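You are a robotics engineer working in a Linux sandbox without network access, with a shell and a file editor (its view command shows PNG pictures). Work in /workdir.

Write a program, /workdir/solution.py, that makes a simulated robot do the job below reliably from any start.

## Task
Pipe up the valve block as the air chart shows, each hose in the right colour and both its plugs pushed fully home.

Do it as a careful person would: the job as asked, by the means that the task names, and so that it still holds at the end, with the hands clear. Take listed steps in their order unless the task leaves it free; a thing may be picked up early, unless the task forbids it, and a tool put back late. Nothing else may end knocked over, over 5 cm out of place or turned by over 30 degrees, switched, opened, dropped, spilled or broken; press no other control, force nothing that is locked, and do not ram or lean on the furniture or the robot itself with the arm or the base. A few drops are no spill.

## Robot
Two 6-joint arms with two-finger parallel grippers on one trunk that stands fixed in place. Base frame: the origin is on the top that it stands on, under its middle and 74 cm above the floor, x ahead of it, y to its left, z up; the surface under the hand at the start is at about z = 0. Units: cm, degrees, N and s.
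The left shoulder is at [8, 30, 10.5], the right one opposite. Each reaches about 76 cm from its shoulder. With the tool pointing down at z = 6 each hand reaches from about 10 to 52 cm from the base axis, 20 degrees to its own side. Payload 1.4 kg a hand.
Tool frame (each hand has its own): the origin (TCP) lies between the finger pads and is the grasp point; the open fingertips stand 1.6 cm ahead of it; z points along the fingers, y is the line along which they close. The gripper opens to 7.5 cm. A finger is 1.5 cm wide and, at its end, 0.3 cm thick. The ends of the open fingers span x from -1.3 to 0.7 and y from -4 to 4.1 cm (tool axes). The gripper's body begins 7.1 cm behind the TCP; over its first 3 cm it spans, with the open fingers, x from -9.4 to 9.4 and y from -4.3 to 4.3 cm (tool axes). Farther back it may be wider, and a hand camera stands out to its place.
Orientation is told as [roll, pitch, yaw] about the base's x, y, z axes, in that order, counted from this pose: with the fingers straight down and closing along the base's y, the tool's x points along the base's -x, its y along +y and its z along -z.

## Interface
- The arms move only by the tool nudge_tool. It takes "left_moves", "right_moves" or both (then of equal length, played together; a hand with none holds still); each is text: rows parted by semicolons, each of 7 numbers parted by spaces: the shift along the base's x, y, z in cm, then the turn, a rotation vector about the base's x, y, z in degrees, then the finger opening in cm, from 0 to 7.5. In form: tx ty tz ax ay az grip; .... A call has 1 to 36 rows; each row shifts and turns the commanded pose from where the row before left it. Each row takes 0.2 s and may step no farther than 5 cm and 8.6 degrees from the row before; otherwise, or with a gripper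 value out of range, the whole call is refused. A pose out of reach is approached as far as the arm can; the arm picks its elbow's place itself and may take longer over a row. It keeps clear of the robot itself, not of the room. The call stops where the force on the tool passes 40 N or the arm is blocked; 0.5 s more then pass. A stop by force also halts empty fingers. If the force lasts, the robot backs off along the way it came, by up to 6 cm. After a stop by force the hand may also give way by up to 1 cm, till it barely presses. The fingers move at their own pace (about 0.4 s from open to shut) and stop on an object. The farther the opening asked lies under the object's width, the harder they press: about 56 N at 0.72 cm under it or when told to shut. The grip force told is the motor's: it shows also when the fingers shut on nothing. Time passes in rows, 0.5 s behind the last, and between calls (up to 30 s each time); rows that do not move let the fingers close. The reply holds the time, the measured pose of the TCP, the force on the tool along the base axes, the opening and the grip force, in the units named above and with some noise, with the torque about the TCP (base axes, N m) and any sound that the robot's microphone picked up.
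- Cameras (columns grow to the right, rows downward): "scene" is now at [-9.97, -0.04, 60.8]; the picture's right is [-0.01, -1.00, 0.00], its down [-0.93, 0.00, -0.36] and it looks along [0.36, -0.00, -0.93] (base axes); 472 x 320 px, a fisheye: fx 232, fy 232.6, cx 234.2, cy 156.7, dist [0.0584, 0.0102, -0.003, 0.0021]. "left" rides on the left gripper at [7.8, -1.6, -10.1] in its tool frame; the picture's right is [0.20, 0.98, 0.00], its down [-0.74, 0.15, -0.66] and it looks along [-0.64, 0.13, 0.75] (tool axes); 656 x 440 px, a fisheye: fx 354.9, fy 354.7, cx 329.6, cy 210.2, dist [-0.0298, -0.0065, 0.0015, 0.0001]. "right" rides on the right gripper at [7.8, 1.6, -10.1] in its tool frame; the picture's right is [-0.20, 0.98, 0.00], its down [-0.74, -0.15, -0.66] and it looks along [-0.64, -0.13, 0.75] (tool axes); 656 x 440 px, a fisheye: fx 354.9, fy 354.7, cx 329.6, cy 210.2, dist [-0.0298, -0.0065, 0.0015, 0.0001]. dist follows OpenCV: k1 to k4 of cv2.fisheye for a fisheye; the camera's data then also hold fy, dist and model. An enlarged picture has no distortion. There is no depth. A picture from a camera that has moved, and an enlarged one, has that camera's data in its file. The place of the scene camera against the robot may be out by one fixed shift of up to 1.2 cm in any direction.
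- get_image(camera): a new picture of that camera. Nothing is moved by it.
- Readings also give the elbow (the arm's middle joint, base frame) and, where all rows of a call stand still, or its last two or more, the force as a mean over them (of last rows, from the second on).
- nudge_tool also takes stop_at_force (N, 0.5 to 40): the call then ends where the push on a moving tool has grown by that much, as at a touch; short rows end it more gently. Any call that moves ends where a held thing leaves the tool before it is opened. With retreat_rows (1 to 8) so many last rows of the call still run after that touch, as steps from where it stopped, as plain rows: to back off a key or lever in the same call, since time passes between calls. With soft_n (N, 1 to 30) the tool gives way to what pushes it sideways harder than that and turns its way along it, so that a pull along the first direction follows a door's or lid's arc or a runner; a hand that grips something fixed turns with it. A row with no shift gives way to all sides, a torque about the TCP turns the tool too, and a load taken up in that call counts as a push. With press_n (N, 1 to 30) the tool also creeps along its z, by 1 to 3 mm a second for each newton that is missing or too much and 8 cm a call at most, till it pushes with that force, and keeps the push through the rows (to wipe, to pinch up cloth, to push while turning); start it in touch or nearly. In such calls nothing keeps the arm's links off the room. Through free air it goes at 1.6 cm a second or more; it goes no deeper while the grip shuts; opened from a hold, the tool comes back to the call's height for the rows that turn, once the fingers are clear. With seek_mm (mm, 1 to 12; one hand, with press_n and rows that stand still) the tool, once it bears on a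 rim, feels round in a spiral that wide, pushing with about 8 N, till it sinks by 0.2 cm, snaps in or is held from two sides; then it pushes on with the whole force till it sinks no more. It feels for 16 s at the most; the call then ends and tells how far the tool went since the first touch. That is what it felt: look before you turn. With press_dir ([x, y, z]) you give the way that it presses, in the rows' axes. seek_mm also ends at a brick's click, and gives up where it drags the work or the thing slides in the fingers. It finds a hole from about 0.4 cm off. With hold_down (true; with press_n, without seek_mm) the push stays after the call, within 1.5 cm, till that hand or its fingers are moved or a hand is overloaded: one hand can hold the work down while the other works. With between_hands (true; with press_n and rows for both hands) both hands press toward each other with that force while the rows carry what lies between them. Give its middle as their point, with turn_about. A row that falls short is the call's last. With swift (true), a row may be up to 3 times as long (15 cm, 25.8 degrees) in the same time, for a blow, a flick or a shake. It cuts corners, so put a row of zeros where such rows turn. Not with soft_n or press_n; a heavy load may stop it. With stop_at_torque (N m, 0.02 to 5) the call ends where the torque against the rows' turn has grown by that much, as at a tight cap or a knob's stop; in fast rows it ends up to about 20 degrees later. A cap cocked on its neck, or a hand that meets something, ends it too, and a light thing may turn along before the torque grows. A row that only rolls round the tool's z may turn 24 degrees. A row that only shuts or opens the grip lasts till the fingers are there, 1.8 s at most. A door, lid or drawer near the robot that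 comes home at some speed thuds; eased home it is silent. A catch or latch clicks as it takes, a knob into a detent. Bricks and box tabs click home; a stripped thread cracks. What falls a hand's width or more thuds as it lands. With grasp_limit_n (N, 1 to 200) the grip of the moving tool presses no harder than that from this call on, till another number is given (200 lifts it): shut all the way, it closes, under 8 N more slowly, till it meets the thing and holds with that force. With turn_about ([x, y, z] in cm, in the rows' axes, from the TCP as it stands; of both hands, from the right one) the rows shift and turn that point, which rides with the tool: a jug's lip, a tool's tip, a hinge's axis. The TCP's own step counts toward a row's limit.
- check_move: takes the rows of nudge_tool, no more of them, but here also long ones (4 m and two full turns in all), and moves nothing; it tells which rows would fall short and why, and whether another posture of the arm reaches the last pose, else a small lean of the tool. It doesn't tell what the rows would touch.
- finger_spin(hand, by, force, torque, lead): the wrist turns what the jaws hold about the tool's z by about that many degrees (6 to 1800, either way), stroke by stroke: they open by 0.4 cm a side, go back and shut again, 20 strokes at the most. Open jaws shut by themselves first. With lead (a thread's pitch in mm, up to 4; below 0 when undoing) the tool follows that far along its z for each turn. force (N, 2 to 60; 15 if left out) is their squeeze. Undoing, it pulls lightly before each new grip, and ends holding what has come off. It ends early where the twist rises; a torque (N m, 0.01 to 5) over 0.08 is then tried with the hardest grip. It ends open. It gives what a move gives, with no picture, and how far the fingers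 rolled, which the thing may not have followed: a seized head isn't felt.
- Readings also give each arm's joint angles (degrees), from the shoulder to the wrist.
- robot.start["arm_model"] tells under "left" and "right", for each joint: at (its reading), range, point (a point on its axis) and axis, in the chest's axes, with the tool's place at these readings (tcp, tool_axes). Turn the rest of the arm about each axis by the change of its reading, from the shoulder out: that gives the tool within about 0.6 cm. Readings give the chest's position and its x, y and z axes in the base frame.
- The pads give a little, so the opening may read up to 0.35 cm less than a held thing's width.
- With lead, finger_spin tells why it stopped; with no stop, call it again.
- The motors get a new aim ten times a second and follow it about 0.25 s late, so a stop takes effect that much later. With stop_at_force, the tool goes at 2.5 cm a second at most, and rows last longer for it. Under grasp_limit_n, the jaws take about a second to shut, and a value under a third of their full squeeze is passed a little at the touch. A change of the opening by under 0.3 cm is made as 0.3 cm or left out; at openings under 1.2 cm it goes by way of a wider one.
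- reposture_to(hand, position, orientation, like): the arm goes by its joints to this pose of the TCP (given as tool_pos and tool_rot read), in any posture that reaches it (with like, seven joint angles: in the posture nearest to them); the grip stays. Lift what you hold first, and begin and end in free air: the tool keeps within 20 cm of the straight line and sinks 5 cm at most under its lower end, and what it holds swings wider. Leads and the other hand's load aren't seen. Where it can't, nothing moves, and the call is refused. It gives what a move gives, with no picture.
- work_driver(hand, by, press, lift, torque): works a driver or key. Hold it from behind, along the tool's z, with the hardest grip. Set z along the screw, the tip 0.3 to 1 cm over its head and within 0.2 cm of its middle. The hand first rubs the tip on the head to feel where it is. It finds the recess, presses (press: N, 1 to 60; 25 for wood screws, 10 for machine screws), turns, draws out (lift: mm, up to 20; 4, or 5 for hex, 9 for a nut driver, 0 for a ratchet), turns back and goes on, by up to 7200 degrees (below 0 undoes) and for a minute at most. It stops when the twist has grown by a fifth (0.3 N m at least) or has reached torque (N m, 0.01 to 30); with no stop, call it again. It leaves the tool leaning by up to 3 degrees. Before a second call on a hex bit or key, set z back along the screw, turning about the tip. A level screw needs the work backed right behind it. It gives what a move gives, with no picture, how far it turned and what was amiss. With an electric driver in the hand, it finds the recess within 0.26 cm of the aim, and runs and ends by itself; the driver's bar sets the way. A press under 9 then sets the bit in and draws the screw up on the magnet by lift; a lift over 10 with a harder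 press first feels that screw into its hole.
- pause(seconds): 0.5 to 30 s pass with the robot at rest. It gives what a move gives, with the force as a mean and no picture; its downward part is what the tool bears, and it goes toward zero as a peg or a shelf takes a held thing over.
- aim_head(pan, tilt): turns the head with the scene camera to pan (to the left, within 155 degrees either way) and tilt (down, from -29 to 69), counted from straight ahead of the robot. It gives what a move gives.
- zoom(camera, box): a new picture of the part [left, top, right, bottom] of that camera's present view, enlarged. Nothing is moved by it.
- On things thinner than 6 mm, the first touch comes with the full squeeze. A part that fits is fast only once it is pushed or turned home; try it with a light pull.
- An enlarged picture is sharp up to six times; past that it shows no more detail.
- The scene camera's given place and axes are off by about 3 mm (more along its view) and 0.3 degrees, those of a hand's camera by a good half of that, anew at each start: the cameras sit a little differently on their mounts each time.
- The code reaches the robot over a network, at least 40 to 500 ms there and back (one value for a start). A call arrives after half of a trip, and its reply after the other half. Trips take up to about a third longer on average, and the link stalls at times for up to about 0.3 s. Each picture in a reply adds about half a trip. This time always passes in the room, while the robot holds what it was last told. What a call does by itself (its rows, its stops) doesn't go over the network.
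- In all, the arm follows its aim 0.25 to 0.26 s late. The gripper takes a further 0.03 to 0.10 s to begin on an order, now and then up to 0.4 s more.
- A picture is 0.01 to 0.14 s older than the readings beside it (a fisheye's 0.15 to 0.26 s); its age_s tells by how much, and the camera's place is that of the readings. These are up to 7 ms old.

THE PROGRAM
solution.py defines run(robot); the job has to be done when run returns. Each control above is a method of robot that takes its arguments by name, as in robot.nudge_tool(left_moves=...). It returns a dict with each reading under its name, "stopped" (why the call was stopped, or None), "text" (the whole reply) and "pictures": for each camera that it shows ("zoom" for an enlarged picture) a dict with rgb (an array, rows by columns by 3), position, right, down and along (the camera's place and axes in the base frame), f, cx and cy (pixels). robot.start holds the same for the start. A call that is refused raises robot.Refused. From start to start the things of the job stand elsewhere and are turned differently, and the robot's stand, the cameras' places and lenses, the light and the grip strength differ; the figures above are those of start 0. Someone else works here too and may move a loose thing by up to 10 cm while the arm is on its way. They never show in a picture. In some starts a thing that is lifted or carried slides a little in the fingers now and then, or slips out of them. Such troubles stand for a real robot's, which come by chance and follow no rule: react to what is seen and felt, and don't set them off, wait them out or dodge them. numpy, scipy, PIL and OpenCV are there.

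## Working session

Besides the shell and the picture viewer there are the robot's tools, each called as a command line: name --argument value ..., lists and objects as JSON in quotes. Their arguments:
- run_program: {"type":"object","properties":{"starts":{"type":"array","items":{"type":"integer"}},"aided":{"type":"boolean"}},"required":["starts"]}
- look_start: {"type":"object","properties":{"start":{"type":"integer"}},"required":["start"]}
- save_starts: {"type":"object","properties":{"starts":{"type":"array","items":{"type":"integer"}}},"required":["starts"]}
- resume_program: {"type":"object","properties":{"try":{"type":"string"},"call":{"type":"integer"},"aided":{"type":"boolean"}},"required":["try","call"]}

Start 0 reads:
time_s: 0.0
left_tool_pos: [39.95, 29.63, 13.07]
left_tool_rot: [-0.6, -0.5, 0.4]
left_contact_force: [-0.7, 0.4, 0.1]
left_moment: [-0.03, 0.01, 0.0]
left_grip_width: 7.49
left_grasp_force: 0.1
left_joint angles: [0.2, 24.8, 0.0, 73.0, 81.7, 89.4, 0.6]
left_elbow: [19.1, 29.92, 34.5]
right_tool_pos: [39.97, -29.4, 13.02]
right_tool_rot: [1.1, -0.3, -0.7]
right_contact_force: [-0.2, 0.8, 0.4]
right_moment: [0.02, 0.02, -0.03]
right_grip_width: 7.49
right_grasp_force: 0.1
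right_joint angles: [0.3, 24.9, 0.0, 72.9, 81.9, 88.9, 1.0]
right_elbow: [19.1, -29.91, 34.38]
chest position: [0.01, -0.0, 10.5]
chest axes: [[1.0, 0.0, 0.0], [0.0, 1.0, 0.0], [0.0, 0.0, 1.0]]
head pan, tilt: [-0.3, 68.8]
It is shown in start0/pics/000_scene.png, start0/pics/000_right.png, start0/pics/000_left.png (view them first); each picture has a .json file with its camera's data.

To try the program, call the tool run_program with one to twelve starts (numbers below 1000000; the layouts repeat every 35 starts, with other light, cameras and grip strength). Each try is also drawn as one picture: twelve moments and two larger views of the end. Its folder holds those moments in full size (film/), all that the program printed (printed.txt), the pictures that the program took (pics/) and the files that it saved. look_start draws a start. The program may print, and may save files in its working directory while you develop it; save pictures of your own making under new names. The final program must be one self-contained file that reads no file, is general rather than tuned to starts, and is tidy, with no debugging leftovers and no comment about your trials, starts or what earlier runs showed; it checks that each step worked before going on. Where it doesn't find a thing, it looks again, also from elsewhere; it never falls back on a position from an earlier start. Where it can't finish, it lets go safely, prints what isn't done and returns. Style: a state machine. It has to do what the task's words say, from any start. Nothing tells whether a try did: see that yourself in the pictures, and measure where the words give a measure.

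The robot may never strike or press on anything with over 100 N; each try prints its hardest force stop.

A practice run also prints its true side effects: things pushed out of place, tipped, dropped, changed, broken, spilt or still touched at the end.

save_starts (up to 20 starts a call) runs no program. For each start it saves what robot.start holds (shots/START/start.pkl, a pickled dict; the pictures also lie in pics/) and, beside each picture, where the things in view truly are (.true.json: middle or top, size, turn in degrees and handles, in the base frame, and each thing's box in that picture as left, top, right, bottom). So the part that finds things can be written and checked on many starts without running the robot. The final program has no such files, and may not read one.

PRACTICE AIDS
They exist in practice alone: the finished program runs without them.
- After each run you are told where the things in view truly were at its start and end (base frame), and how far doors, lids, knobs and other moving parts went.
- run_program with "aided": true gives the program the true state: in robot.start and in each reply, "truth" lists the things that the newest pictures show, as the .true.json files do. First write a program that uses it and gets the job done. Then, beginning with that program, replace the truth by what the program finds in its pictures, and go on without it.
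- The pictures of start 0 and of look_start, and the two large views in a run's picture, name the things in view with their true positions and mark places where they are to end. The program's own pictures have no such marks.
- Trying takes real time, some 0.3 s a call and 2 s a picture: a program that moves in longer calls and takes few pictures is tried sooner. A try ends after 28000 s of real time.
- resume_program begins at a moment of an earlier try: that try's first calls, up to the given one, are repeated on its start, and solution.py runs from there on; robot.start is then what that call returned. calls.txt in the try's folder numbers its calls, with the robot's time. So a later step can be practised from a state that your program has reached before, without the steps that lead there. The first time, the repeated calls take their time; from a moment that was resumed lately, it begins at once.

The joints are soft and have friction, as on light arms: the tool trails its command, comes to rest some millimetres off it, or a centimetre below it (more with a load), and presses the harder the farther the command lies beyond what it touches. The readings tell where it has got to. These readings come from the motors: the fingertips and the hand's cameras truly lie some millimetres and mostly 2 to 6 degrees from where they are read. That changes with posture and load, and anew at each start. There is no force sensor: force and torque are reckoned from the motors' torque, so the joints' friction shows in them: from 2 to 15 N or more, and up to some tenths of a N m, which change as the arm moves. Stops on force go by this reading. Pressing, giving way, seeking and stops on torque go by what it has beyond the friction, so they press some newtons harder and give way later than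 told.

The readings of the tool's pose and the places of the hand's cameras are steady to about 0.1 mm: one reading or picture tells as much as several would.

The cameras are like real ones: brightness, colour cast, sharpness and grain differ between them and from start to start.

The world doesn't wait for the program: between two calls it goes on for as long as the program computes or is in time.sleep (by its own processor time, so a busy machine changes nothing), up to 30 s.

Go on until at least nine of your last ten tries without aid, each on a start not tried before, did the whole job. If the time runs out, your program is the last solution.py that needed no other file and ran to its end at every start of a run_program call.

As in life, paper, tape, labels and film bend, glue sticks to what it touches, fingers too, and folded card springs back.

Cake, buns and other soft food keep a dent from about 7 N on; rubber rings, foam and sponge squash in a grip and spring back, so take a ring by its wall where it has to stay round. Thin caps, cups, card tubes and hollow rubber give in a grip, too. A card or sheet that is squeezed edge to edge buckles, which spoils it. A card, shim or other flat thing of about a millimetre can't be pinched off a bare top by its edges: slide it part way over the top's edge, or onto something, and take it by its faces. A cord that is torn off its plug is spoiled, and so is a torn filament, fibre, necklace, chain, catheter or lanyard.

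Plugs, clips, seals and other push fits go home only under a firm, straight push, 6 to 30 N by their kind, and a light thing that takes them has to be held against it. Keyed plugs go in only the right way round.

```bash
cd /workdir; ls -laR . | head -50; nproc; python3 -c "import cv2, numpy, scipy; print(cv2.__version__, numpy.__version__, scipy.__version__)"; for f in start0/pics/*.json; do echo $f; cat $f; echo; done
```

```text
.:
total 16
drwxr-xr-x  4 agent agent 4096 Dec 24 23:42 .
drwxr-xr-x 22 root  root  4096 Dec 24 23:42 ..
drwxr-xr-x  2 agent agent 4096 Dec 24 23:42 pics
drwxr-xr-x  3 agent agent 4096 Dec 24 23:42 start0

./pics:
total 8
drwxr-xr-x 2 agent agent 4096 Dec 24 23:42 .
drwxr-xr-x 4 agent agent 4096 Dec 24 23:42 ..

./start0:
total 12
drwxr-xr-x 3 agent agent 4096 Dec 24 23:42 .
drwxr-xr-x 4 agent agent 4096 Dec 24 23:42 ..
drwxr-xr-x 2 agent agent 4096 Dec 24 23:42 pics

./start0/pics:
total 1032
drwxr-xr-x 2 agent agent   4096 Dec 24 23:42 .
drwxr-xr-x 3 agent agent   4096 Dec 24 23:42 ..
-rw-r--r-- 1 agent agent    271 Jan  1  1970 000_left.json
-rw-r--r-- 1 agent agent 433829 Jan  1  1970 000_left.png
-rw-r--r-- 1 agent agent    274 Jan  1  1970 000_right.json
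-rw-r--r-- 1 agent agent 371281 Jan  1  1970 000_right.png
-rw-r--r-- 1 agent agent    265 Jan  1  1970 000_scene.json
-rw-r--r-- 1 agent agent 227832 Jan  1  1970 000_scene.png
2
4.12.0 2.3.5 1.16.1
start0/pics/000_left.json
{"position": [32.21, 28.1, 23.14], "right": [-0.209, 0.9778, -0.0123], "down": [0.7316, 0.1647, 0.6615], "along": [0.6489, 0.1293, -0.7498], "f": 354.9, "cx": 329.6, "cy": 210.2, "fy": 354.7, "dist": [-0.0298, -0.0065, 0.0015, 0.0001], "model": "fisheye", "age_s": 0.209}
start0/pics/000_right.json
{"position": [32.14, -27.94, 23.12], "right": [0.2143, 0.9765, 0.0196], "down": [0.7334, -0.1741, 0.6572], "along": [0.6452, -0.1264, -0.7535], "f": 354.9, "cx": 329.6, "cy": 210.2, "fy": 354.7, "dist": [-0.0298, -0.0065, 0.0015, 0.0001], "model": "fisheye", "age_s": 0.255}
start0/pics/000_scene.json
{"position": [-9.97, -0.04, 60.8], "right": [-0.0052, -1.0, 0.0], "down": [-0.932, 0.0049, -0.3624], "along": [0.3624, -0.0019, -0.932], "f": 232.0, "cx": 234.2, "cy": 156.7, "fy": 232.6, "dist": [0.0584, 0.0102, -0.003, 0.0021], "model": "fisheye", "age_s": 0.198}
```

View /workdir/start0/pics/000_scene.png

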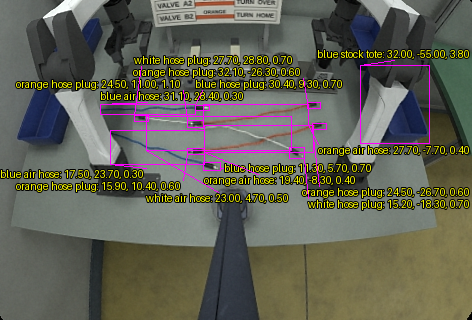

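View /workdir/start0/pics/000_right.png

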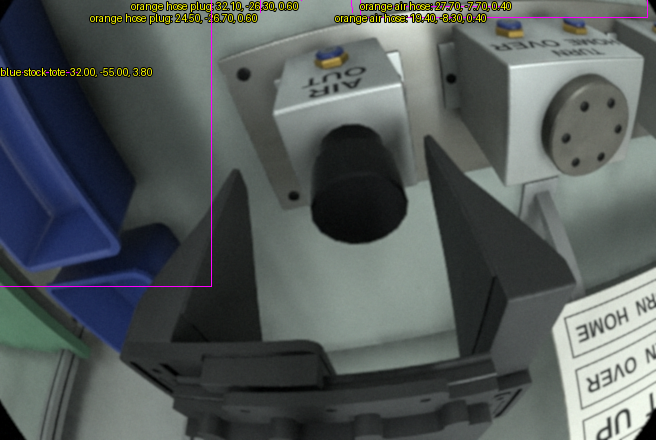

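View /workdir/start0/pics/000_left.png

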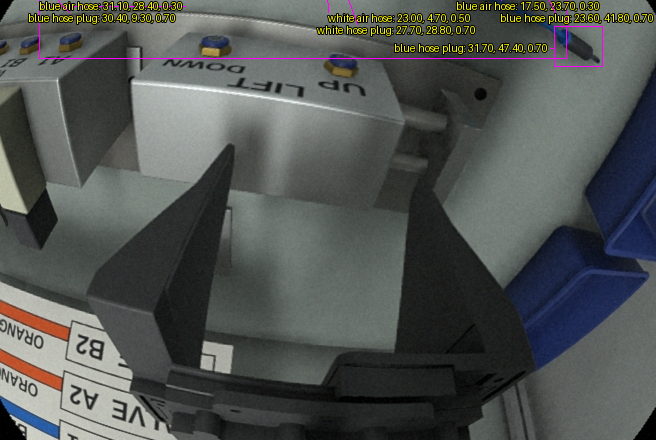

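save_starts --starts '[0,1,2,3,4,5,6,7,8,9,10,11,12,13,14,15,16,17,18,19]'

```text
shots/0: start.pkl, pics/000_scene.true.json, pics/000_right.true.json, pics/000_left.true.json
shots/1: start.pkl, pics/000_scene.true.json, pics/000_right.true.json, pics/000_left.true.json
shots/2: start.pkl, pics/000_scene.true.json, pics/000_right.true.json, pics/000_left.true.json
shots/3: start.pkl, pics/000_scene.true.json, pics/000_right.true.json, pics/000_left.true.json
shots/4: start.pkl, pics/000_scene.true.json, pics/000_right.true.json, pics/000_left.true.json
shots/5: start.pkl, pics/000_scene.true.json, pics/000_right.true.json, pics/000_left.true.json
shots/6: start.pkl, pics/000_scene.true.json, pics/000_right.true.json, pics/000_left.true.json
shots/7: start.pkl, pics/000_scene.true.json, pics/000_right.true.json, pics/000_left.true.json
shots/8: start.pkl, pics/000_scene.true.json, pics/000_right.true.json, pics/000_left.true.json
shots/9: start.pkl, pics/000_scene.true.json, pics/000_right.true.json, pics/000_left.true.json
shots/10: start.pkl, pics/000_scene.true.json, pics/000_right.true.json, pics/000_left.true.json
shots/11: start.pkl, pics/000_scene.true.json, pics/000_right.true.json, pics/000_left.true.json
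shots/12: start.pkl, pics/000_scene.true.json, pics/000_right.true.json, pics/000_left.true.json
shots/13: start.pkl, pics/000_scene.true.json, pics/000_right.true.json, pics/000_left.true.json
shots/14: start.pkl, pics/000_scene.true.json, pics/000_right.true.json, pics/000_left.true.json
shots/15: start.pkl, pics/000_scene.true.json, pics/000_right.true.json, pics/000_left.true.json
shots/16: start.pkl, pics/000_scene.true.json, pics/000_right.true.json, pics/000_left.true.json
shots/17: start.pkl, pics/000_scene.true.json, pics/000_right.true.json, pics/000_left.true.json
shots/18: start.pkl, pics/000_scene.true.json, pics/000_right.true.json, pics/000_left.true.json
shots/19: start.pkl, pics/000_scene.true.json, pics/000_right.true.json, pics/000_left.true.json
```

look_start --start 1

```text
time_s: 0.0
left_tool_pos: [39.94, 29.68, 13.03]
left_tool_rot: [-0.5, -0.4, 0.6]
left_contact_force: [0.5, 0.1, -1.0]
left_moment: [0.02, -0.02, 0.03]
left_grip_width: 7.51
left_grasp_force: 0.0
left_joint angles: [0.2, 24.8, 0.0, 73.0, 81.8, 89.5, 0.8]
left_elbow: [19.09, 29.91, 34.49]
right_tool_pos: [38.91, -21.9, 13.08]
right_tool_rot: [0.5, -0.3, 0.5]
right_contact_force: [-0.8, -0.1, -0.6]
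right_moment: [0.0, -0.02, 0.02]
right_grip_width: 7.51
right_grasp_force: 0.1
right_joint angles: [12.1, 24.5, 0.0, 73.4, 81.7, 89.6, 11.6]
right_elbow: [18.61, -27.31, 34.51]
chest position: [0.01, 0.01, 10.51]
chest axes: [[1.0, 0.0, 0.0], [0.0, 1.0, 0.0], [0.0, 0.0, 1.0]]
head pan, tilt: [-11.4, 68.8]
pictures: runs/002_start1/pics/000_scene.png, runs/002_start1/pics/000_right.png, runs/002_start1/pics/000_left.png
```

```bash
cd /workdir; ls -R shots/0 runs; for f in shots/0/pics/*.true.json; do echo $f; cat $f; echo; done; python3 -c "
import pickle
d=pickle.load(open('shots/0/start.pkl','rb'))
for k,v in d.items():
    if k=='pictures':
        for c,p in v.items(): print(c,{a:(b.shape if hasattr(b,'shape') and b.ndim>1 else b) for a,b in p.items()})
    else: print(k,':',v)
"
```

```text
runs:
002_start1

runs/002_start1:
pics

runs/002_start1/pics:
000_left.json
000_left.png
000_right.json
000_right.png
000_scene.json
000_scene.png

shots/0:
pics
start.pkl

shots/0/pics:
000_left.json
000_left.png
000_left.true.json
000_right.json
000_right.png
000_right.true.json
000_scene.json
000_scene.png
000_scene.true.json
shots/0/pics/000_left.true.json
{"time_s": 0.0, "things": [{"name": "blue air hose", "centre": [31.1, 28.4, 0.3], "corners": [[31.7, 45.3, 0.7], [31.7, 45.3, 0.7], [30.5, 11.5, 0.7], [30.5, 11.5, 0.7]], "top_z": 0.7, "box": [39, -93, 566, 58]}, {"name": "blue hose plug", "centre": [31.7, 47.4, 0.7], "size": [1.4, 1.4, 4.5], "yaw": 177.0, "tilt": 90, "foot_top_z": [0.0, 1.4], "box": [554, 26, 602, 66]}, {"name": "blue hose plug", "centre": [30.4, 9.3, 0.7], "size": [1.4, 1.4, 4.5], "yaw": -2.0, "tilt": 90, "foot_top_z": [0.0, 1.4], "box": [28, -97, 110, -31]}, {"name": "blue air hose", "centre": [17.5, 23.7, 0.3], "corners": [[22.9, 39.7, 0.7], [22.9, 39.7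, 0.7], [12.0, 7.7, 0.7], [12.0, 7.7, 0.7]], "top_z": 0.7, "box": [456, -159, 546, -94]}, {"name": "blue hose plug", "centre": [23.6, 41.8, 0.7], "size": [1.4, 1.4, 4.5], "yaw": 160.0, "tilt": 90, "foot_top_z": [0.0, 1.4], "box": [524, -111, 587, -47]}, {"name": "blue hose plug", "centre": [11.3, 5.7, 0.7], "size": [1.4, 1.4, 4.5], "yaw": -18.0, "tilt": 90, "foot_top_z": [0.0, 1.4]}, {"name": "orange air hose", "centre": [27.7, -7.7, 0.4], "corners": [[31.6, -24.2, 0.6], [24.8, 8.9, 1.0], [24.8, 8.9, 1.0], [31.6, -24.2, 0.6]], "top_z": 1.0}, {"name": "orange hose plug", "centre": [24.5, 11.0, 1.1], "size": [1.4, 1.4, 4.5], "yaw": -179.0, "tilt": 94, "foot_top_z": [0.0, 2.2]}, {"name": "orange hose plug", "centre": [32.1, -26.3, 0.6], "size": [1.4, 1.4, 4.5], "yaw": 13.0, "tilt": 90, "foot_top_z": [-0.3, 1.6]}, {"name": "orange air hose", "centre": [19.4, -8.3, 0.4], "corners": [[23.9, -24.6, 0.7], [16.2, 8.2, 0.7], [16.2, 8.2, 0.7], [23.9, -24.6, 0.7]], "top_z": 0.7}, {"name": "orange hose plug", "centre": [15.9, 10.4, 0.6], "size": [1.4, 1.4, 4.5], "yaw": -173.0, "tilt": 90, "foot_top_z": [-0.3, 1.6]}, {"name": "orange hose plug", "centre": [24.5, -26.7, 0.6], "size": [1.4, 1.4, 4.5], "yaw": 15.0, "tilt": 90, "foot_top_z": [-0.3, 1.6]}, {"name": "white air hose", "centre": [23.0, 4.7, 0.5], "corners": [[27.3, 26.7, 0.7], [27.3, 26.7, 0.7], [16.2, -16.5, 0.8], [16.2, -16.5, 0.8]], "top_z": 0.8, "box": [88, -174, 324, -65]}, {"name": "white hose plug", "centre": [27.7, 28.8, 0.7], "size": [1.4, 1.4, 4.5], "yaw": 169.0, "tilt": 90, "foot_top_z": [0.0, 1.4], "box": [317, -127, 397, -87]}, {"name": "white hose plug", "centre": [15.2, -18.3, 0.7], "size": [1.4, 1.4, 4.5], "yaw": -61.0, "tilt": 88, "foot_top_z": [-0.1, 1.6]}, {"name": "blue stock tote", "centre": [32.0, -55.0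, 3.8], "size": [16.0, 27.0, 7.5], "yaw": -90.0, "tilt": 0, "foot_top_z": [0.0, 7.5]}]}
shots/0/pics/000_right.true.json
{"time_s": 0.0, "things": [{"name": "blue air hose", "centre": [31.1, 28.4, 0.3], "corners": [[31.7, 45.3, 0.7], [31.7, 45.3, 0.7], [30.5, 11.5, 0.7], [30.5, 11.5, 0.7]], "top_z": 0.7}, {"name": "blue hose plug", "centre": [31.7, 47.4, 0.7], "size": [1.4, 1.4, 4.5], "yaw": 177.0, "tilt": 90, "foot_top_z": [0.0, 1.4]}, {"name": "blue hose plug", "centre": [30.4, 9.3, 0.7], "size": [1.4, 1.4, 4.5], "yaw": -2.0, "tilt": 90, "foot_top_z": [0.0, 1.4]}, {"name": "blue air hose", "centre": [17.5, 23.7, 0.3], "corners": [[22.9, 39.7, 0.7], [22.9, 39.7, 0.7], [12.0, 7.7, 0.7], [12.0, 7.7, 0.7]], "top_z": 0.7}, {"name": "blue hose plug", "centre": [23.6, 41.8, 0.7], "size": [1.4, 1.4, 4.5], "yaw": 160.0, "tilt": 90, "foot_top_z": [0.0, 1.4]}, {"name": "blue hose plug", "centre": [11.3, 5.7, 0.7], "size": [1.4, 1.4, 4.5], "yaw": -18.0, "tilt": 90, "foot_top_z": [0.0, 1.4]}, {"name": "orange air hose", "centre": [27.7, -7.7, 0.4], "corners": [[31.6, -24.2, 0.6], [24.8, 8.9, 1.0], [24.8, 8.9, 1.0], [31.6, -24.2, 0.6]], "top_z": 1.0, "box": [360, -173, 647, 17]}, {"name": "orange hose plug", "centre": [24.5, 11.0, 1.1], "size": [1.4, 1.4, 4.5], "yaw": -179.0, "tilt": 94, "foot_top_z": [0.0, 2.2]}, {"name": "orange hose plug", "centre": [32.1, -26.3, 0.6], "size": [1.4, 1.4, 4.5], "yaw": 13.0, "tilt": 90, "foot_top_z": [-0.3, 1.6], "box": [305, -75, 383, -31]}, {"name": "orange air hose", "centre": [19.4, -8.3, 0.4], "corners": [[23.9, -24.6, 0.7], [16.2, 8.2, 0.7], [16.2, 8.2, 0.7], [23.9, -24.6, 0.7]], "top_z": 0.7, "box": [335, -174, 370, -162]}, {"name": "orange hose plug", "centre": [15.9, 10.4, 0.6], "size": [1.4, 1.4, 4.5], "yaw": -173.0, "tilt": 90, "foot_top_z":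 [-0.3, 1.6]}, {"name": "orange hose plug", "centre": [24.5, -26.7, 0.6], "size": [1.4, 1.4, 4.5], "yaw": 15.0, "tilt": 90, "foot_top_z": [-0.3, 1.6], "box": [264, -173, 342, -132]}, {"name": "white air hose", "centre": [23.0, 4.7, 0.5], "corners": [[27.3, 26.7, 0.7], [27.3, 26.7, 0.7], [16.2, -16.5, 0.8], [16.2, -16.5, 0.8]], "top_z": 0.8}, {"name": "white hose plug", "centre": [27.7, 28.8, 0.7], "size": [1.4, 1.4, 4.5], "yaw": 169.0, "tilt": 90, "foot_top_z": [0.0, 1.4]}, {"name": "white hose plug", "centre": [15.2, -18.3, 0.7], "size": [1.4, 1.4, 4.5], "yaw": -61.0, "tilt": 88, "foot_top_z": [-0.1, 1.6]}, {"name": "blue stock tote", "centre": [32.0, -55.0, 3.8], "size": [16.0, 27.0, 7.5], "yaw": -90.0, "tilt": 0, "foot_top_z": [0.0, 7.5], "box": [-53, -140, 211, 286]}]}
shots/0/pics/000_scene.true.json
{"time_s": 0.0, "things": [{"name": "blue air hose", "centre": [31.1, 28.4, 0.3], "corners": [[31.7, 45.3, 0.7], [31.7, 45.3, 0.7], [30.5, 11.5, 0.7], [30.5, 11.5, 0.7]], "top_z": 0.7, "box": [100, 104, 195, 114]}, {"name": "blue hose plug", "centre": [31.7, 47.4, 0.7], "size": [1.4, 1.4, 4.5], "yaw": 177.0, "tilt": 90, "foot_top_z": [0.0, 1.4]}, {"name": "blue hose plug", "centre": [30.4, 9.3, 0.7], "size": [1.4, 1.4, 4.5], "yaw": -2.0, "tilt": 90, "foot_top_z": [0.0, 1.4], "box": [195, 105, 209, 110]}, {"name": "blue air hose", "centre": [17.5, 23.7, 0.3], "corners": [[22.9, 39.7, 0.7], [22.9, 39.7, 0.7], [12.0, 7.7, 0.7], [12.0, 7.7, 0.7]], "top_z": 0.7, "box": [110, 130, 204, 164]}, {"name": "blue hose plug", "centre": [23.6, 41.8, 0.7], "size": [1.4, 1.4, 4.5], "yaw": 160.0, "tilt": 90, "foot_top_z": [0.0, 1.4]}, {"name": "blue hose plug", "centre": [11.3, 5.7, 0.7], "size": [1.4, 1.4, 4.5], "yaw": -18.0, "tilt": 90, "foot_top_z": [0.0, 1.4], "box": [203, 162, 220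, 170]}, {"name": "orange air hose", "centre": [27.7, -7.7, 0.4], "corners": [[31.6, -24.2, 0.6], [24.8, 8.9, 1.0], [24.8, 8.9, 1.0], [31.6, -24.2, 0.6]], "top_z": 1.0, "box": [203, 104, 308, 125]}, {"name": "orange hose plug", "centre": [24.5, 11.0, 1.1], "size": [1.4, 1.4, 4.5], "yaw": -179.0, "tilt": 94, "foot_top_z": [0.0, 2.2], "box": [187, 120, 203, 127]}, {"name": "orange hose plug", "centre": [32.1, -26.3, 0.6], "size": [1.4, 1.4, 4.5], "yaw": 13.0, "tilt": 90, "foot_top_z": [-0.3, 1.6], "box": [307, 102, 320, 108]}, {"name": "orange air hose", "centre": [19.4, -8.3, 0.4], "corners": [[23.9, -24.6, 0.7], [16.2, 8.2, 0.7], [16.2, 8.2, 0.7], [23.9, -24.6, 0.7]], "top_z": 0.7, "box": [204, 125, 313, 152]}, {"name": "orange hose plug", "centre": [15.9, 10.4, 0.6], "size": [1.4, 1.4, 4.5], "yaw": -173.0, "tilt": 90, "foot_top_z": [-0.3, 1.6], "box": [187, 148, 204, 154]}, {"name": "orange hose plug", "centre": [24.5, -26.7, 0.6], "size": [1.4, 1.4, 4.5], "yaw": 15.0, "tilt": 90, "foot_top_z": [-0.3, 1.6], "box": [312, 123, 326, 129]}, {"name": "white air hose", "centre": [23.0, 4.7, 0.5], "corners": [[27.3, 26.7, 0.7], [27.3, 26.7, 0.7], [16.2, -16.5, 0.8], [16.2, -16.5, 0.8]], "top_z": 0.8, "box": [146, 116, 291, 150]}, {"name": "white hose plug", "centre": [27.7, 28.8, 0.7], "size": [1.4, 1.4, 4.5], "yaw": 169.0, "tilt": 90, "foot_top_z": [0.0, 1.4], "box": [134, 115, 148, 121]}, {"name": "white hose plug", "centre": [15.2, -18.3, 0.7], "size": [1.4, 1.4, 4.5], "yaw": -61.0, "tilt": 88, "foot_top_z": [-0.1, 1.6], "box": [289, 147, 304, 158]}, {"name": "blue stock tote", "centre": [32.0, -55.0, 3.8], "size": [16.0, 27.0, 7.5], "yaw": -90.0, "tilt": 0, "foot_top_z": [0.0, 7.5], "box": [360, 65, 429, 143]}]}
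stopped : None
text : time_s: 0.0
left_tool_pos: [39.95, 29.63, 13.07]
left_tool_rot: [-0.6, -0.5, 0.4]
left_contact_force: [-0.7, 0.4, 0.1]
left_moment: [-0.03, 0.01, 0.0]
left_grip_width: 7.49
left_grasp_force: 0.1
left_joint angles: [0.2, 24.8, 0.0, 73.0, 81.7, 89.4, 0.6]
left_elbow: [19.1, 29.92, 34.5]
right_tool_pos: [39.97, -29.4, 13.02]
right_tool_rot: [1.1, -0.3, -0.7]
right_contact_force: [-0.2, 0.8, 0.4]
right_moment: [0.02, 0.02, -0.03]
right_grip_width: 7.49
right_grasp_force: 0.1
right_joint angles: [0.3, 24.9, 0.0, 72.9, 81.9, 88.9, 1.0]
right_elbow: [19.1, -29.91, 34.38]
chest position: [0.01, -0.0, 10.5]
chest axes: [[1.0, 0.0, 0.0], [0.0, 1.0, 0.0], [0.0, 0.0, 1.0]]
head pan, tilt: [-0.3, 68.8]
time_s : 0.0
left_tool_pos : [39.95, 29.63, 13.07]
left_tool_rot : [-0.6, -0.5, 0.4]
left_contact_force : [-0.7, 0.4, 0.1]
left_moment : [-0.03, 0.01, 0.0]
left_grip_width : 7.49
left_grasp_force : 0.1
left_joint angles : [0.2, 24.8, 0.0, 73.0, 81.7, 89.4, 0.6]
left_elbow : [19.1, 29.92, 34.5]
right_tool_pos : [39.97, -29.4, 13.02]
right_tool_rot : [1.1, -0.3, -0.7]
right_contact_force : [-0.2, 0.8, 0.4]
right_moment : [0.02, 0.02, -0.03]
right_grip_width : 7.49
right_grasp_force : 0.1
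right_joint angles : [0.3, 24.9, 0.0, 72.9, 81.9, 88.9, 1.0]
right_elbow : [19.1, -29.91, 34.38]
chest position : [0.01, -0.0, 10.5]
chest axes : [[1.0, 0.0, 0.0], [0.0, 1.0, 0.0], [0.0, 0.0, 1.0]]
head pan, tilt : [-0.3, 68.8]
scene {'position': array([-9.97e+00, -4.00e-02,  6.08e+01]), 'right': array([-0.0052, -1.    ,  0.    ]), 'down': array([-0.932 ,  0.0049, -0.3624]), 'along': array([ 0.3624, -0.0019, -0.932 ]), 'f': 232.0, 'cx': 234.2, 'cy': 156.7, 'fy': 232.6, 'dist': array([ 0.0584,  0.0102, -0.003 ,  0.0021]), 'model': 'fisheye', 'age_s': 0.198, 'rgb': (320, 472, 3)}
right {'position': array([ 32.14, -27.94,  23.12]), 'right': array([0.2143, 0.9765, 0.0196]), 'down': array([ 0.7334, -0.1741,  0.6572]), 'along': array([ 0.6452, -0.1264, -0.7535]), 'f': 354.9, 'cx': 329.6, 'cy': 210.2, 'fy': 354.7, 'dist': array([-0.0298, -0.0065,  0.0015,  0.0001]), 'model': 'fisheye', 'age_s': 0.255, 'rgb': (440, 656, 3)}
left {'position': array([32.21, 28.1 , 23.14]), 'right': array([-0.209 ,  0.9778, -0.0123]), 'down': array([0.7316, 0.1647, 0.6615]), 'along': array([ 0.6489,  0.1293, -0.7498]), 'f': 354.9, 'cx': 329.6, 'cy': 210.2, 'fy': 354.7, 'dist': array([-0.0298, -0.0065,  0.0015,  0.0001]), 'model': 'fisheye', 'age_s': 0.209, 'rgb': (440, 656, 3)}
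arm_model : {'left': {'at': [0.25, 24.77, 0.0, 72.97, 81.74, 89.41, 0.64], 'range': [[-148.0, 173.0], [-88.0, 118.0], [0.0, 0.0], [2.0, 175.0], [-88.0, 88.0], [2.0, 178.0], [-118.0, 118.0]], 'point': [[6.0, 30.0, -4.09], [8.0, 29.99, 0.0], [8.0, 29.99, 0.0], [19.06, 29.94, 23.98], [44.14, 29.83, 26.62], [48.16, 29.82, 19.26], [44.24, 29.8, 15.69]], 'axis': [[0.0, 0.0, -1.0], [0.0043, 1.0, 0.0], [0.0, 0.0, 0.0], [0.0043, 1.0, 0.0], [0.0043, 1.0, 0.0], [1.0, -0.0043, 0.0091], [-0.0091, 0.0103, 0.9999]], 'slides': [False, False, False, False, False, False, False], 'tcp': [39.96, 29.63, 2.55], 'tool_axes': [[-0.9999, -0.0068, -0.009], [-0.0067, 0.9999, -0.0103], [0.0091, -0.0103, -0.9999]]}, 'right': {'at': [0.33, 24.93, 0.0, 72.85, 81.9, 88.89, 0.98], 'range': [[-148.0, 173.0], [-88.0, 118.0], [0.0, 0.0], [2.0, 175.0], [-88.0, 88.0], [2.0, 178.0], [-118.0, 118.0]], 'point': [[6.0, -30.0, -4.09], [8.0, -29.99, 0.0], [8.0, -29.99, 0.0], [19.13, -29.92, 23.94], [44.21, -29.78, 26.57], [48.2, -29.76, 19.19], [44.27, -29.71, 15.64]], 'axis': [[0.0, 0.0, 1.0], [-0.0058, 1.0, 0.0], [0.0, 0.0, 0.0], [-0.0058, 1.0, 0.0], [-0.0058, 1.0, 0.0], [-1.0, -0.0058, -0.0056], [0.0055, 0.0194, -0.9998]], 'slides': [False, False, False, False, False, False, False], 'tcp': [39.95, -29.41, 2.52], 'tool_axes': [[-0.9999, 0.0114, -0.0052], [0.0113, 0.9997, 0.0194], [0.0055, 0.0194, -0.9998]]}}
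```

View /workdir/runs/002_start1/pics/000_scene.png

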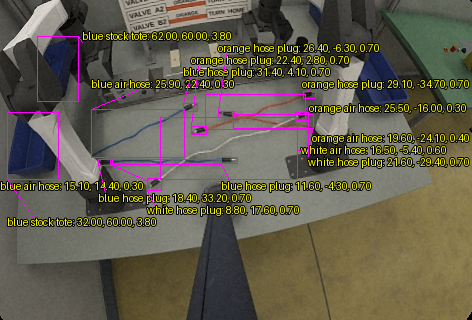

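```bash
cd /workdir; python3 -c "
import pickle, cv2, numpy as np
ims=[]
for i in range(20):
    d=pickle.load(open(f'shots/{i}/start.pkl','rb'))
    ims.append(d['pictures']['scene']['rgb'][:220])
    print(i,d['left_tool_pos'],d['right_tool_pos'],d['head pan, tilt'],d['pictures']['scene']['position'],d['pictures']['scene']['f'])
rows=[np.hstack(ims[r*4:r*4+4]) for r in range(5)]
cv2.imwrite('pics/m.png',np.vstack(rows)[:,:,::-1])
"
cat > solution.py <<'EOF'
import pickle
def run(robot):
    out={}
    r=robot.aim_head(pan=0,tilt=45)
    print(r['text'])
    print(r['pictures'].keys())
    r=robot.get_image(camera='scene'); out['s']=r
    print(r['text'])
    for i,box in enumerate([[156,50,316,160],[116,130,236,210],[236,130,356,210],[176,130,296,210],[116,120,356,280]]):
        r=robot.zoom(camera='scene',box=box); out[i]=r
        print(r['text'])
        print({k:(v.shape if k=='rgb' else v) for k,v in r['pictures']['zoom'].items()})
    pickle.dump(out,open('out.pkl','wb'))
EOF
```

```text
0 [39.95, 29.63, 13.07] [39.97, -29.4, 13.02] [-0.3, 68.8] [-9.97e+00 -4.00e-02  6.08e+01] 232.0
1 [39.94, 29.68, 13.03] [38.91, -21.9, 13.08] [-11.4, 68.8] [-10.09  -1.19  60.8 ] 232.0
2 [39.91, 29.65, 12.29] [38.94, -21.88, 13.07] [-8.5, 53.8] [-8.05 -1.2  62.64] 232.0
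3 [39.95, 29.58, 11.64] [38.89, -21.92, 13.1] [13.6, 53.5] [-8.16  1.91 62.69] 232.0
4 [39.94, 29.66, 12.99] [38.96, -21.87, 13.09] [13.1, 68.8] [-10.13   1.36  60.8 ] 232.0
5 [40.0, 29.66, 11.98] [38.92, -21.87, 13.08] [-8.9, 65.1] [-9.51 -1.01 61.2 ] 232.0
6 [39.96, 29.67, 11.64] [38.96, -21.88, 13.1] [-8.4, 55.4] [-8.24 -1.14 62.42] 232.0
7 [39.91, 29.64, 13.1] [40.04, -29.48, 13.05] [27.5, 68.8] [-10.65   2.78  60.8 ] 232.0
8 [39.95, 29.66, 12.22] [39.9, -29.65, 13.18] [23.6, 58.7] [-9.19  2.98 61.98] 232.0
9 [39.97, 29.64, 11.64] [39.96, -29.44, 13.0] [13.2, 67.1] [-9.9   1.43 60.98] 232.0
10 [39.94, 29.63, 13.02] [38.79, -22.36, 12.96] [20.2, 56.8] [-8.79  2.65 62.23] 232.0
11 [39.97, 29.68, 12.2] [38.88, -21.87, 13.07] [-16.0, 60.4] [-9.06 -1.98 61.77] 232.0
12 [39.98, 29.64, 11.76] [38.96, -21.88, 13.08] [-14.4, 40.9] [-6.95 -2.33 64.6 ] 232.0
13 [39.95, 29.75, 10.99] [38.92, -21.9, 13.05] [-2.5, 51.7] [-7.73 -0.35 62.94] 232.0
14 [39.96, 29.66, 13.01] [38.76, -22.23, 12.99] [15.3, 41.4] [-7.02  2.46 64.53] 232.0
15 [39.93, 29.66, 13.04] [38.92, -21.83, 13.08] [5.5, 50.8] [-7.66  0.8  63.07] 232.0
16 [40.01, 29.65, 13.01] [38.93, -21.84, 13.08] [20.2, 68.8] [-10.34   2.08  60.8 ] 232.0
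17 [39.96, 29.62, 12.99] [38.88, -21.89, 13.1] [-10.8, 67.1] [-9.83 -1.18 60.98] 232.0
18 [39.95, 29.67, 13.03] [38.95, -21.88, 13.06] [9.1, 43.2] [-6.97  1.45 64.24] 232.0
19 [39.96, 29.64, 12.48] [38.87, -21.92, 13.07] [7.9, 45.5] [-7.16  1.22 63.87] 232.0
```

View /workdir/pics/m.png

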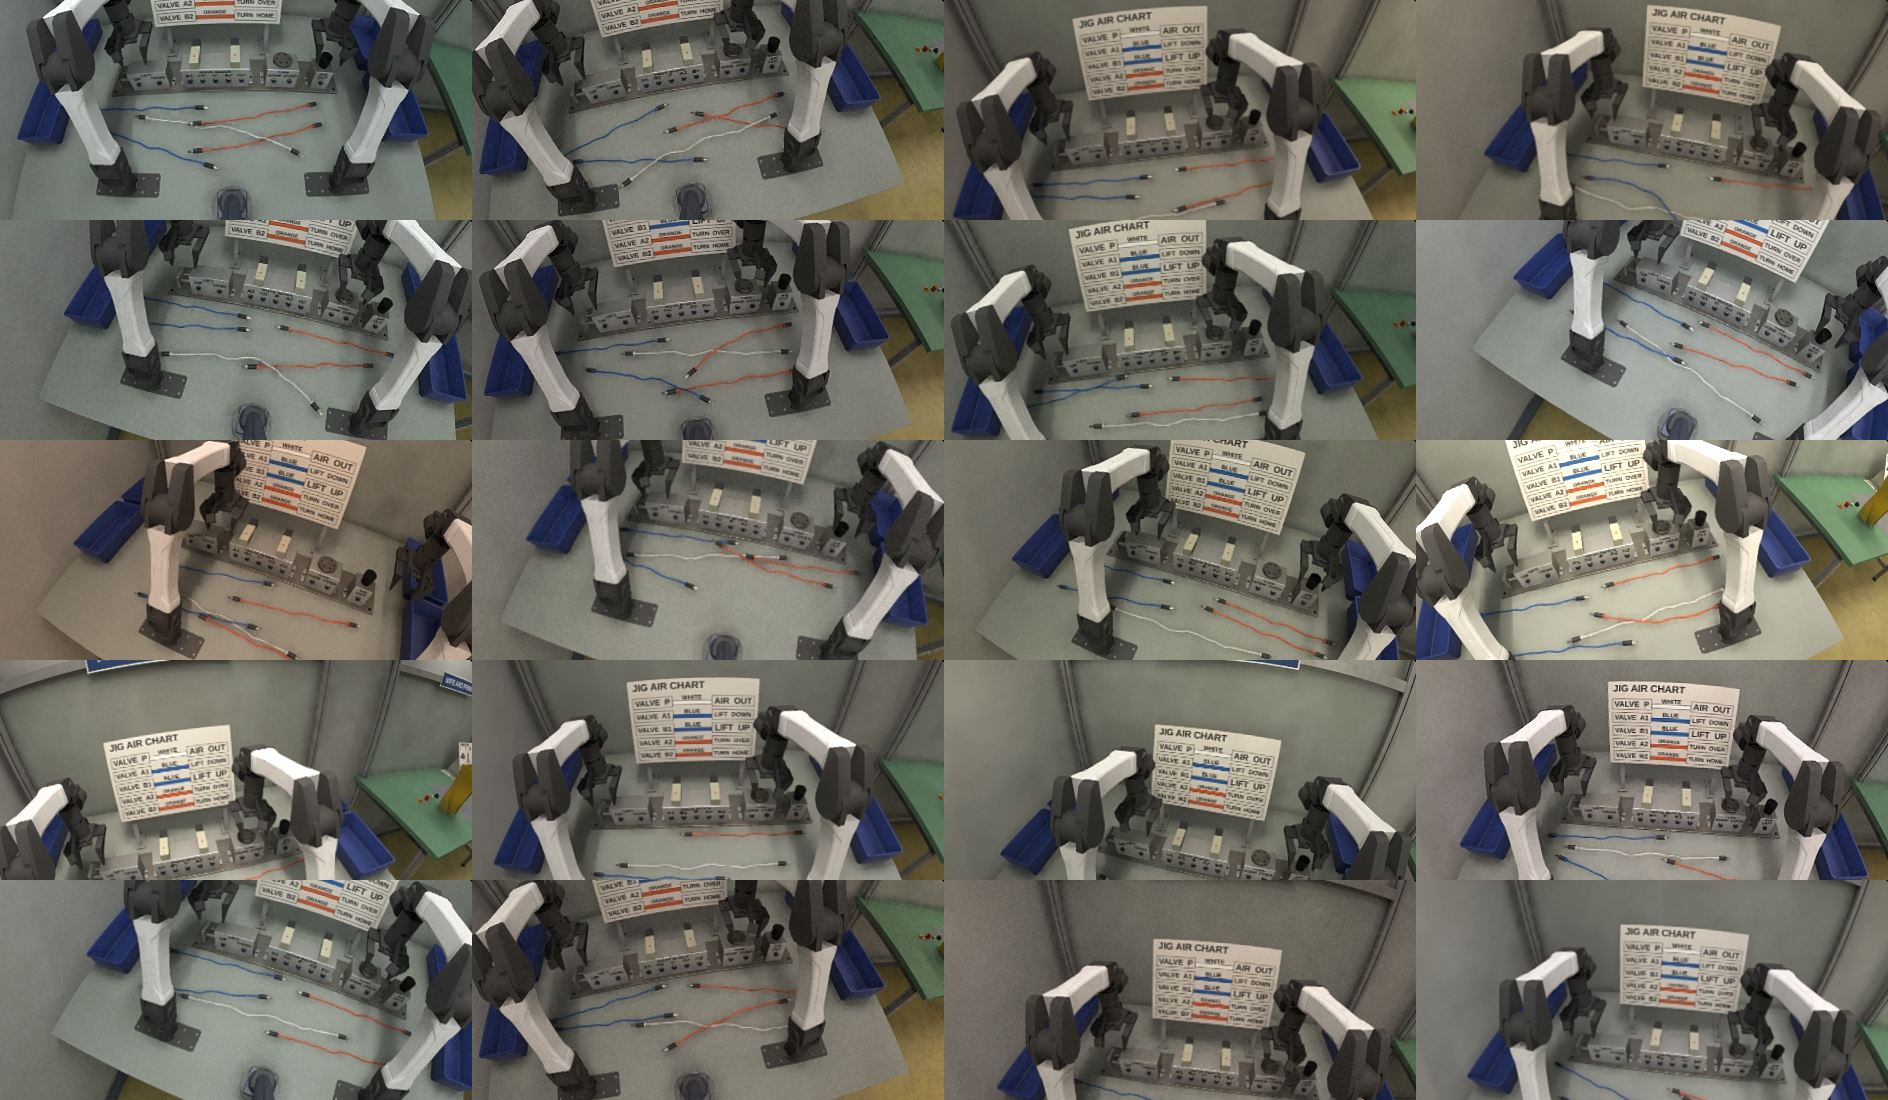

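run_program --starts '[0]' --aided true

```text
start 0: the program ran to its end; ended at 4 s after 7 calls; force stops 0; side effects: none; picture: runs/003_start0/film.png
truly, at the start (base frame, cm): blue air hose middle [31.1, 28.4, 0.3]; blue hose plug middle [31.7, 47.4, 0.7], turned 177.0 degrees; blue hose plug middle [30.4, 9.3, 0.7], turned -2.0 degrees; blue air hose middle [17.5, 23.7, 0.3]; blue hose plug middle [23.6, 41.8, 0.7], turned 160.0 degrees; blue hose plug middle [11.3, 5.7, 0.7], turned -18.0 degrees; orange air hose middle [27.7, -7.7, 0.4]; orange hose plug middle [24.5, 11.0, 1.1], turned -179.0 degrees; orange hose plug middle [32.1, -26.3, 0.6], turned 13.0 degrees; orange air hose middle [19.4, -8.3, 0.4]; orange hose plug middle [15.9, 10.4, 0.6], turned -173.0 degrees; orange hose plug middle [24.5, -26.7, 0.6], turned 15.0 degrees; white air hose middle [23.0, 4.7, 0.5]; white hose plug middle [27.7, 28.8, 0.7], turned 169.0 degrees; white hose plug middle [15.2, -18.3, 0.7], turned -61.0 degrees; blue stock tote middle [32.0, -55.0, 3.8], turned -90.0 degrees
truly, at the end (base frame, cm): blue air hose middle [31.1, 28.4, 0.3]; blue hose plug middle [31.7, 47.4, 0.7], turned 177.0 degrees; blue hose plug middle [30.4, 9.3, 0.7], turned -2.0 degrees; blue air hose middle [17.5, 23.7, 0.3]; blue hose plug middle [23.6, 41.8, 0.7], turned 160.0 degrees; blue hose plug middle [11.3, 5.7, 0.7], turned -18.0 degrees; orange air hose middle [27.7, -7.7, 0.4]; orange hose plug middle [24.5, 11.0, 1.1], turned -179.0 degrees; orange hose plug middle [32.1, -26.3, 0.6], turned 13.0 degrees; orange air hose middle [19.4, -8.3, 0.4]; orange hose plug middle [15.9, 10.4, 0.6], turned -173.0 degrees; orange hose plug middle [24.5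, -26.7, 0.6], turned 15.0 degrees; white air hose middle [23.0, 4.7, 0.5]; white hose plug middle [27.7, 28.8, 0.7], turned 169.0 degrees; white hose plug middle [15.2, -18.3, 0.7], turned -61.0 degrees; blue stock tote middle [32.0, -55.0, 3.8], turned -90.0 degrees
time_s: 1.4
left_tool_pos: [39.95, 29.62, 13.08]
left_tool_rot: [-0.6, -0.5, 0.4]
left_contact_force: [0.4, 0.7, 0.8]
left_moment: [0.02, -0.03, 0.0]
left_grip_width: 7.49
left_grasp_force: 0.1
left_joint angles: [0.3, 24.8, 0.0, 73.0, 81.7, 89.4, 0.6]
left_elbow: [19.1, 29.92, 34.5]
right_tool_pos: [39.95, -29.36, 13.01]
right_tool_rot: [1.2, -0.3, -0.6]
right_contact_force: [0.3, 1.0, -0.4]
right_moment: [0.04, 0.0, 0.03]
right_grip_width: 7.49
right_grasp_force: 0.2
right_joint angles: [0.4, 24.9, 0.0, 72.9, 81.9, 88.8, 1.0]
right_elbow: [19.1, -29.91, 34.38]
chest position: [0.01, -0.0, 10.5]
chest axes: [[1.0, 0.0, 0.0], [0.0, 1.0, 0.0], [0.0, 0.0, 1.0]]
head pan, tilt: [0.0, 44.9]
dict_keys([])
taken
2.68 times; it has an f, cx and cy of its own
{'position': array([-7.01,  0.  , 63.97]), 'right': array([ 7.e-04, -1.e+00,  0.e+00]), 'down': array([-7.063e-01, -5.000e-04, -7.079e-01]), 'along': array([ 7.079e-01,  5.000e-04, -7.063e-01]), 'f': 622.3, 'cx': 230.1, 'cy': 388.4, 'age_s': 0.169, 'rgb': (472, 472, 3)}
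3.60 times; it has an f, cx and cy of its own
{'position': array([-7.01,  0.  , 63.97]), 'right': array([ 7.e-04, -1.e+00,  0.e+00]), 'down': array([-7.063e-01, -5.000e-04, -7.079e-01]), 'along': array([ 7.079e-01,  5.000e-04, -7.063e-01]), 'f': 834.6, 'cx': 465.2, 'cy': 182.9, 'age_s': 0.199, 'rgb': (472, 472, 3)}
3.57 times; it has an f, cx and cy of its own
{'position': array([-7.01,  0.  , 63.97]), 'right': array([ 7.e-04, -1.e+00,  0.e+00]), 'down': array([-7.063e-01, -5.000e-04, -7.079e-01]), 'along': array([ 7.079e-01,  5.000e-04, -7.063e-01]), 'f': 829.2, 'cx': -6.7, 'cy': 183.0, 'age_s': 0.196, 'rgb': (472, 472, 3)}
3.80 times; it has an f, cx and cy of its own
{'position': array([-7.01,  0.  , 63.97]), 'right': array([ 7.e-04, -1.e+00,  0.e+00]), 'down': array([-7.063e-01, -5.000e-04, -7.079e-01]), 'along': array([ 7.079e-01,  5.000e-04, -7.063e-01]), 'f': 882.1, 'cx': 228.4, 'cy': 183.2, 'age_s': 0.193, 'rgb': (472, 472, 3)}
1.67 times; it has an f, cx and cy of its own
{'position': array([-7.01,  0.  , 63.97]), 'right': array([ 7.e-04, -1.e+00,  0.e+00]), 'down': array([-7.063e-01, -5.000e-04, -7.079e-01]), 'along': array([ 7.079e-01,  5.000e-04, -7.063e-01]), 'f': 387.3, 'cx': 231.6, 'cy': 147.9, 'age_s': 0.179, 'rgb': (472, 472, 3)}
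```

```bash
cd /workdir; ls -R runs/003_start0; cat runs/003_start0/calls.txt; python3 -c "
import pickle, cv2, numpy as np
d=pickle.load(open('runs/003_start0/out.pkl','rb'))
ims=[d[i]['pictures']['zoom']['rgb'] for i in range(5)]
s=np.zeros((472,472,3),np.uint8); s[:320]=d['s']['pictures']['scene']['rgb']
cv2.imwrite('pics/m.png',np.vstack([np.hstack([ims[1],ims[3],ims[2]]),np.hstack([ims[0],ims[4],s])])[:,:,::-1])
print(d[0].keys(), d['s'].keys())
"
```

```text
runs/003_start0:
calls.txt
film
film.png
out.pkl
pics
printed.txt
solution.py

runs/003_start0/film:
00_0s.png
01_0s.png
02_0s.png
03_2s.png
04_2s.png
05_2s.png
06_2s.png
07_2s.png
08_2s.png
09_4s.png
10_4s.png
11_4s.png

runs/003_start0/pics:
000_left.json
000_left.png
000_right.json
000_right.png
000_scene.json
000_scene.png
002_scene.json
002_scene.png
003_zoom.json
003_zoom.png
004_zoom.json
004_zoom.png
005_zoom.json
005_zoom.png
006_zoom.json
006_zoom.png
007_zoom.json
007_zoom.png
1 1.4 s aim_head
2 1.6 s get_image
3 2.0 s zoom
4 2.3 s zoom
5 2.6 s zoom
6 3.0 s zoom
7 3.3 s zoom
dict_keys(['stopped', 'text', '2.68 times; it has an f, cx and cy of its own', 'truth', 'pictures']) dict_keys(['stopped', 'text', 'taken', 'truth', 'pictures'])
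```

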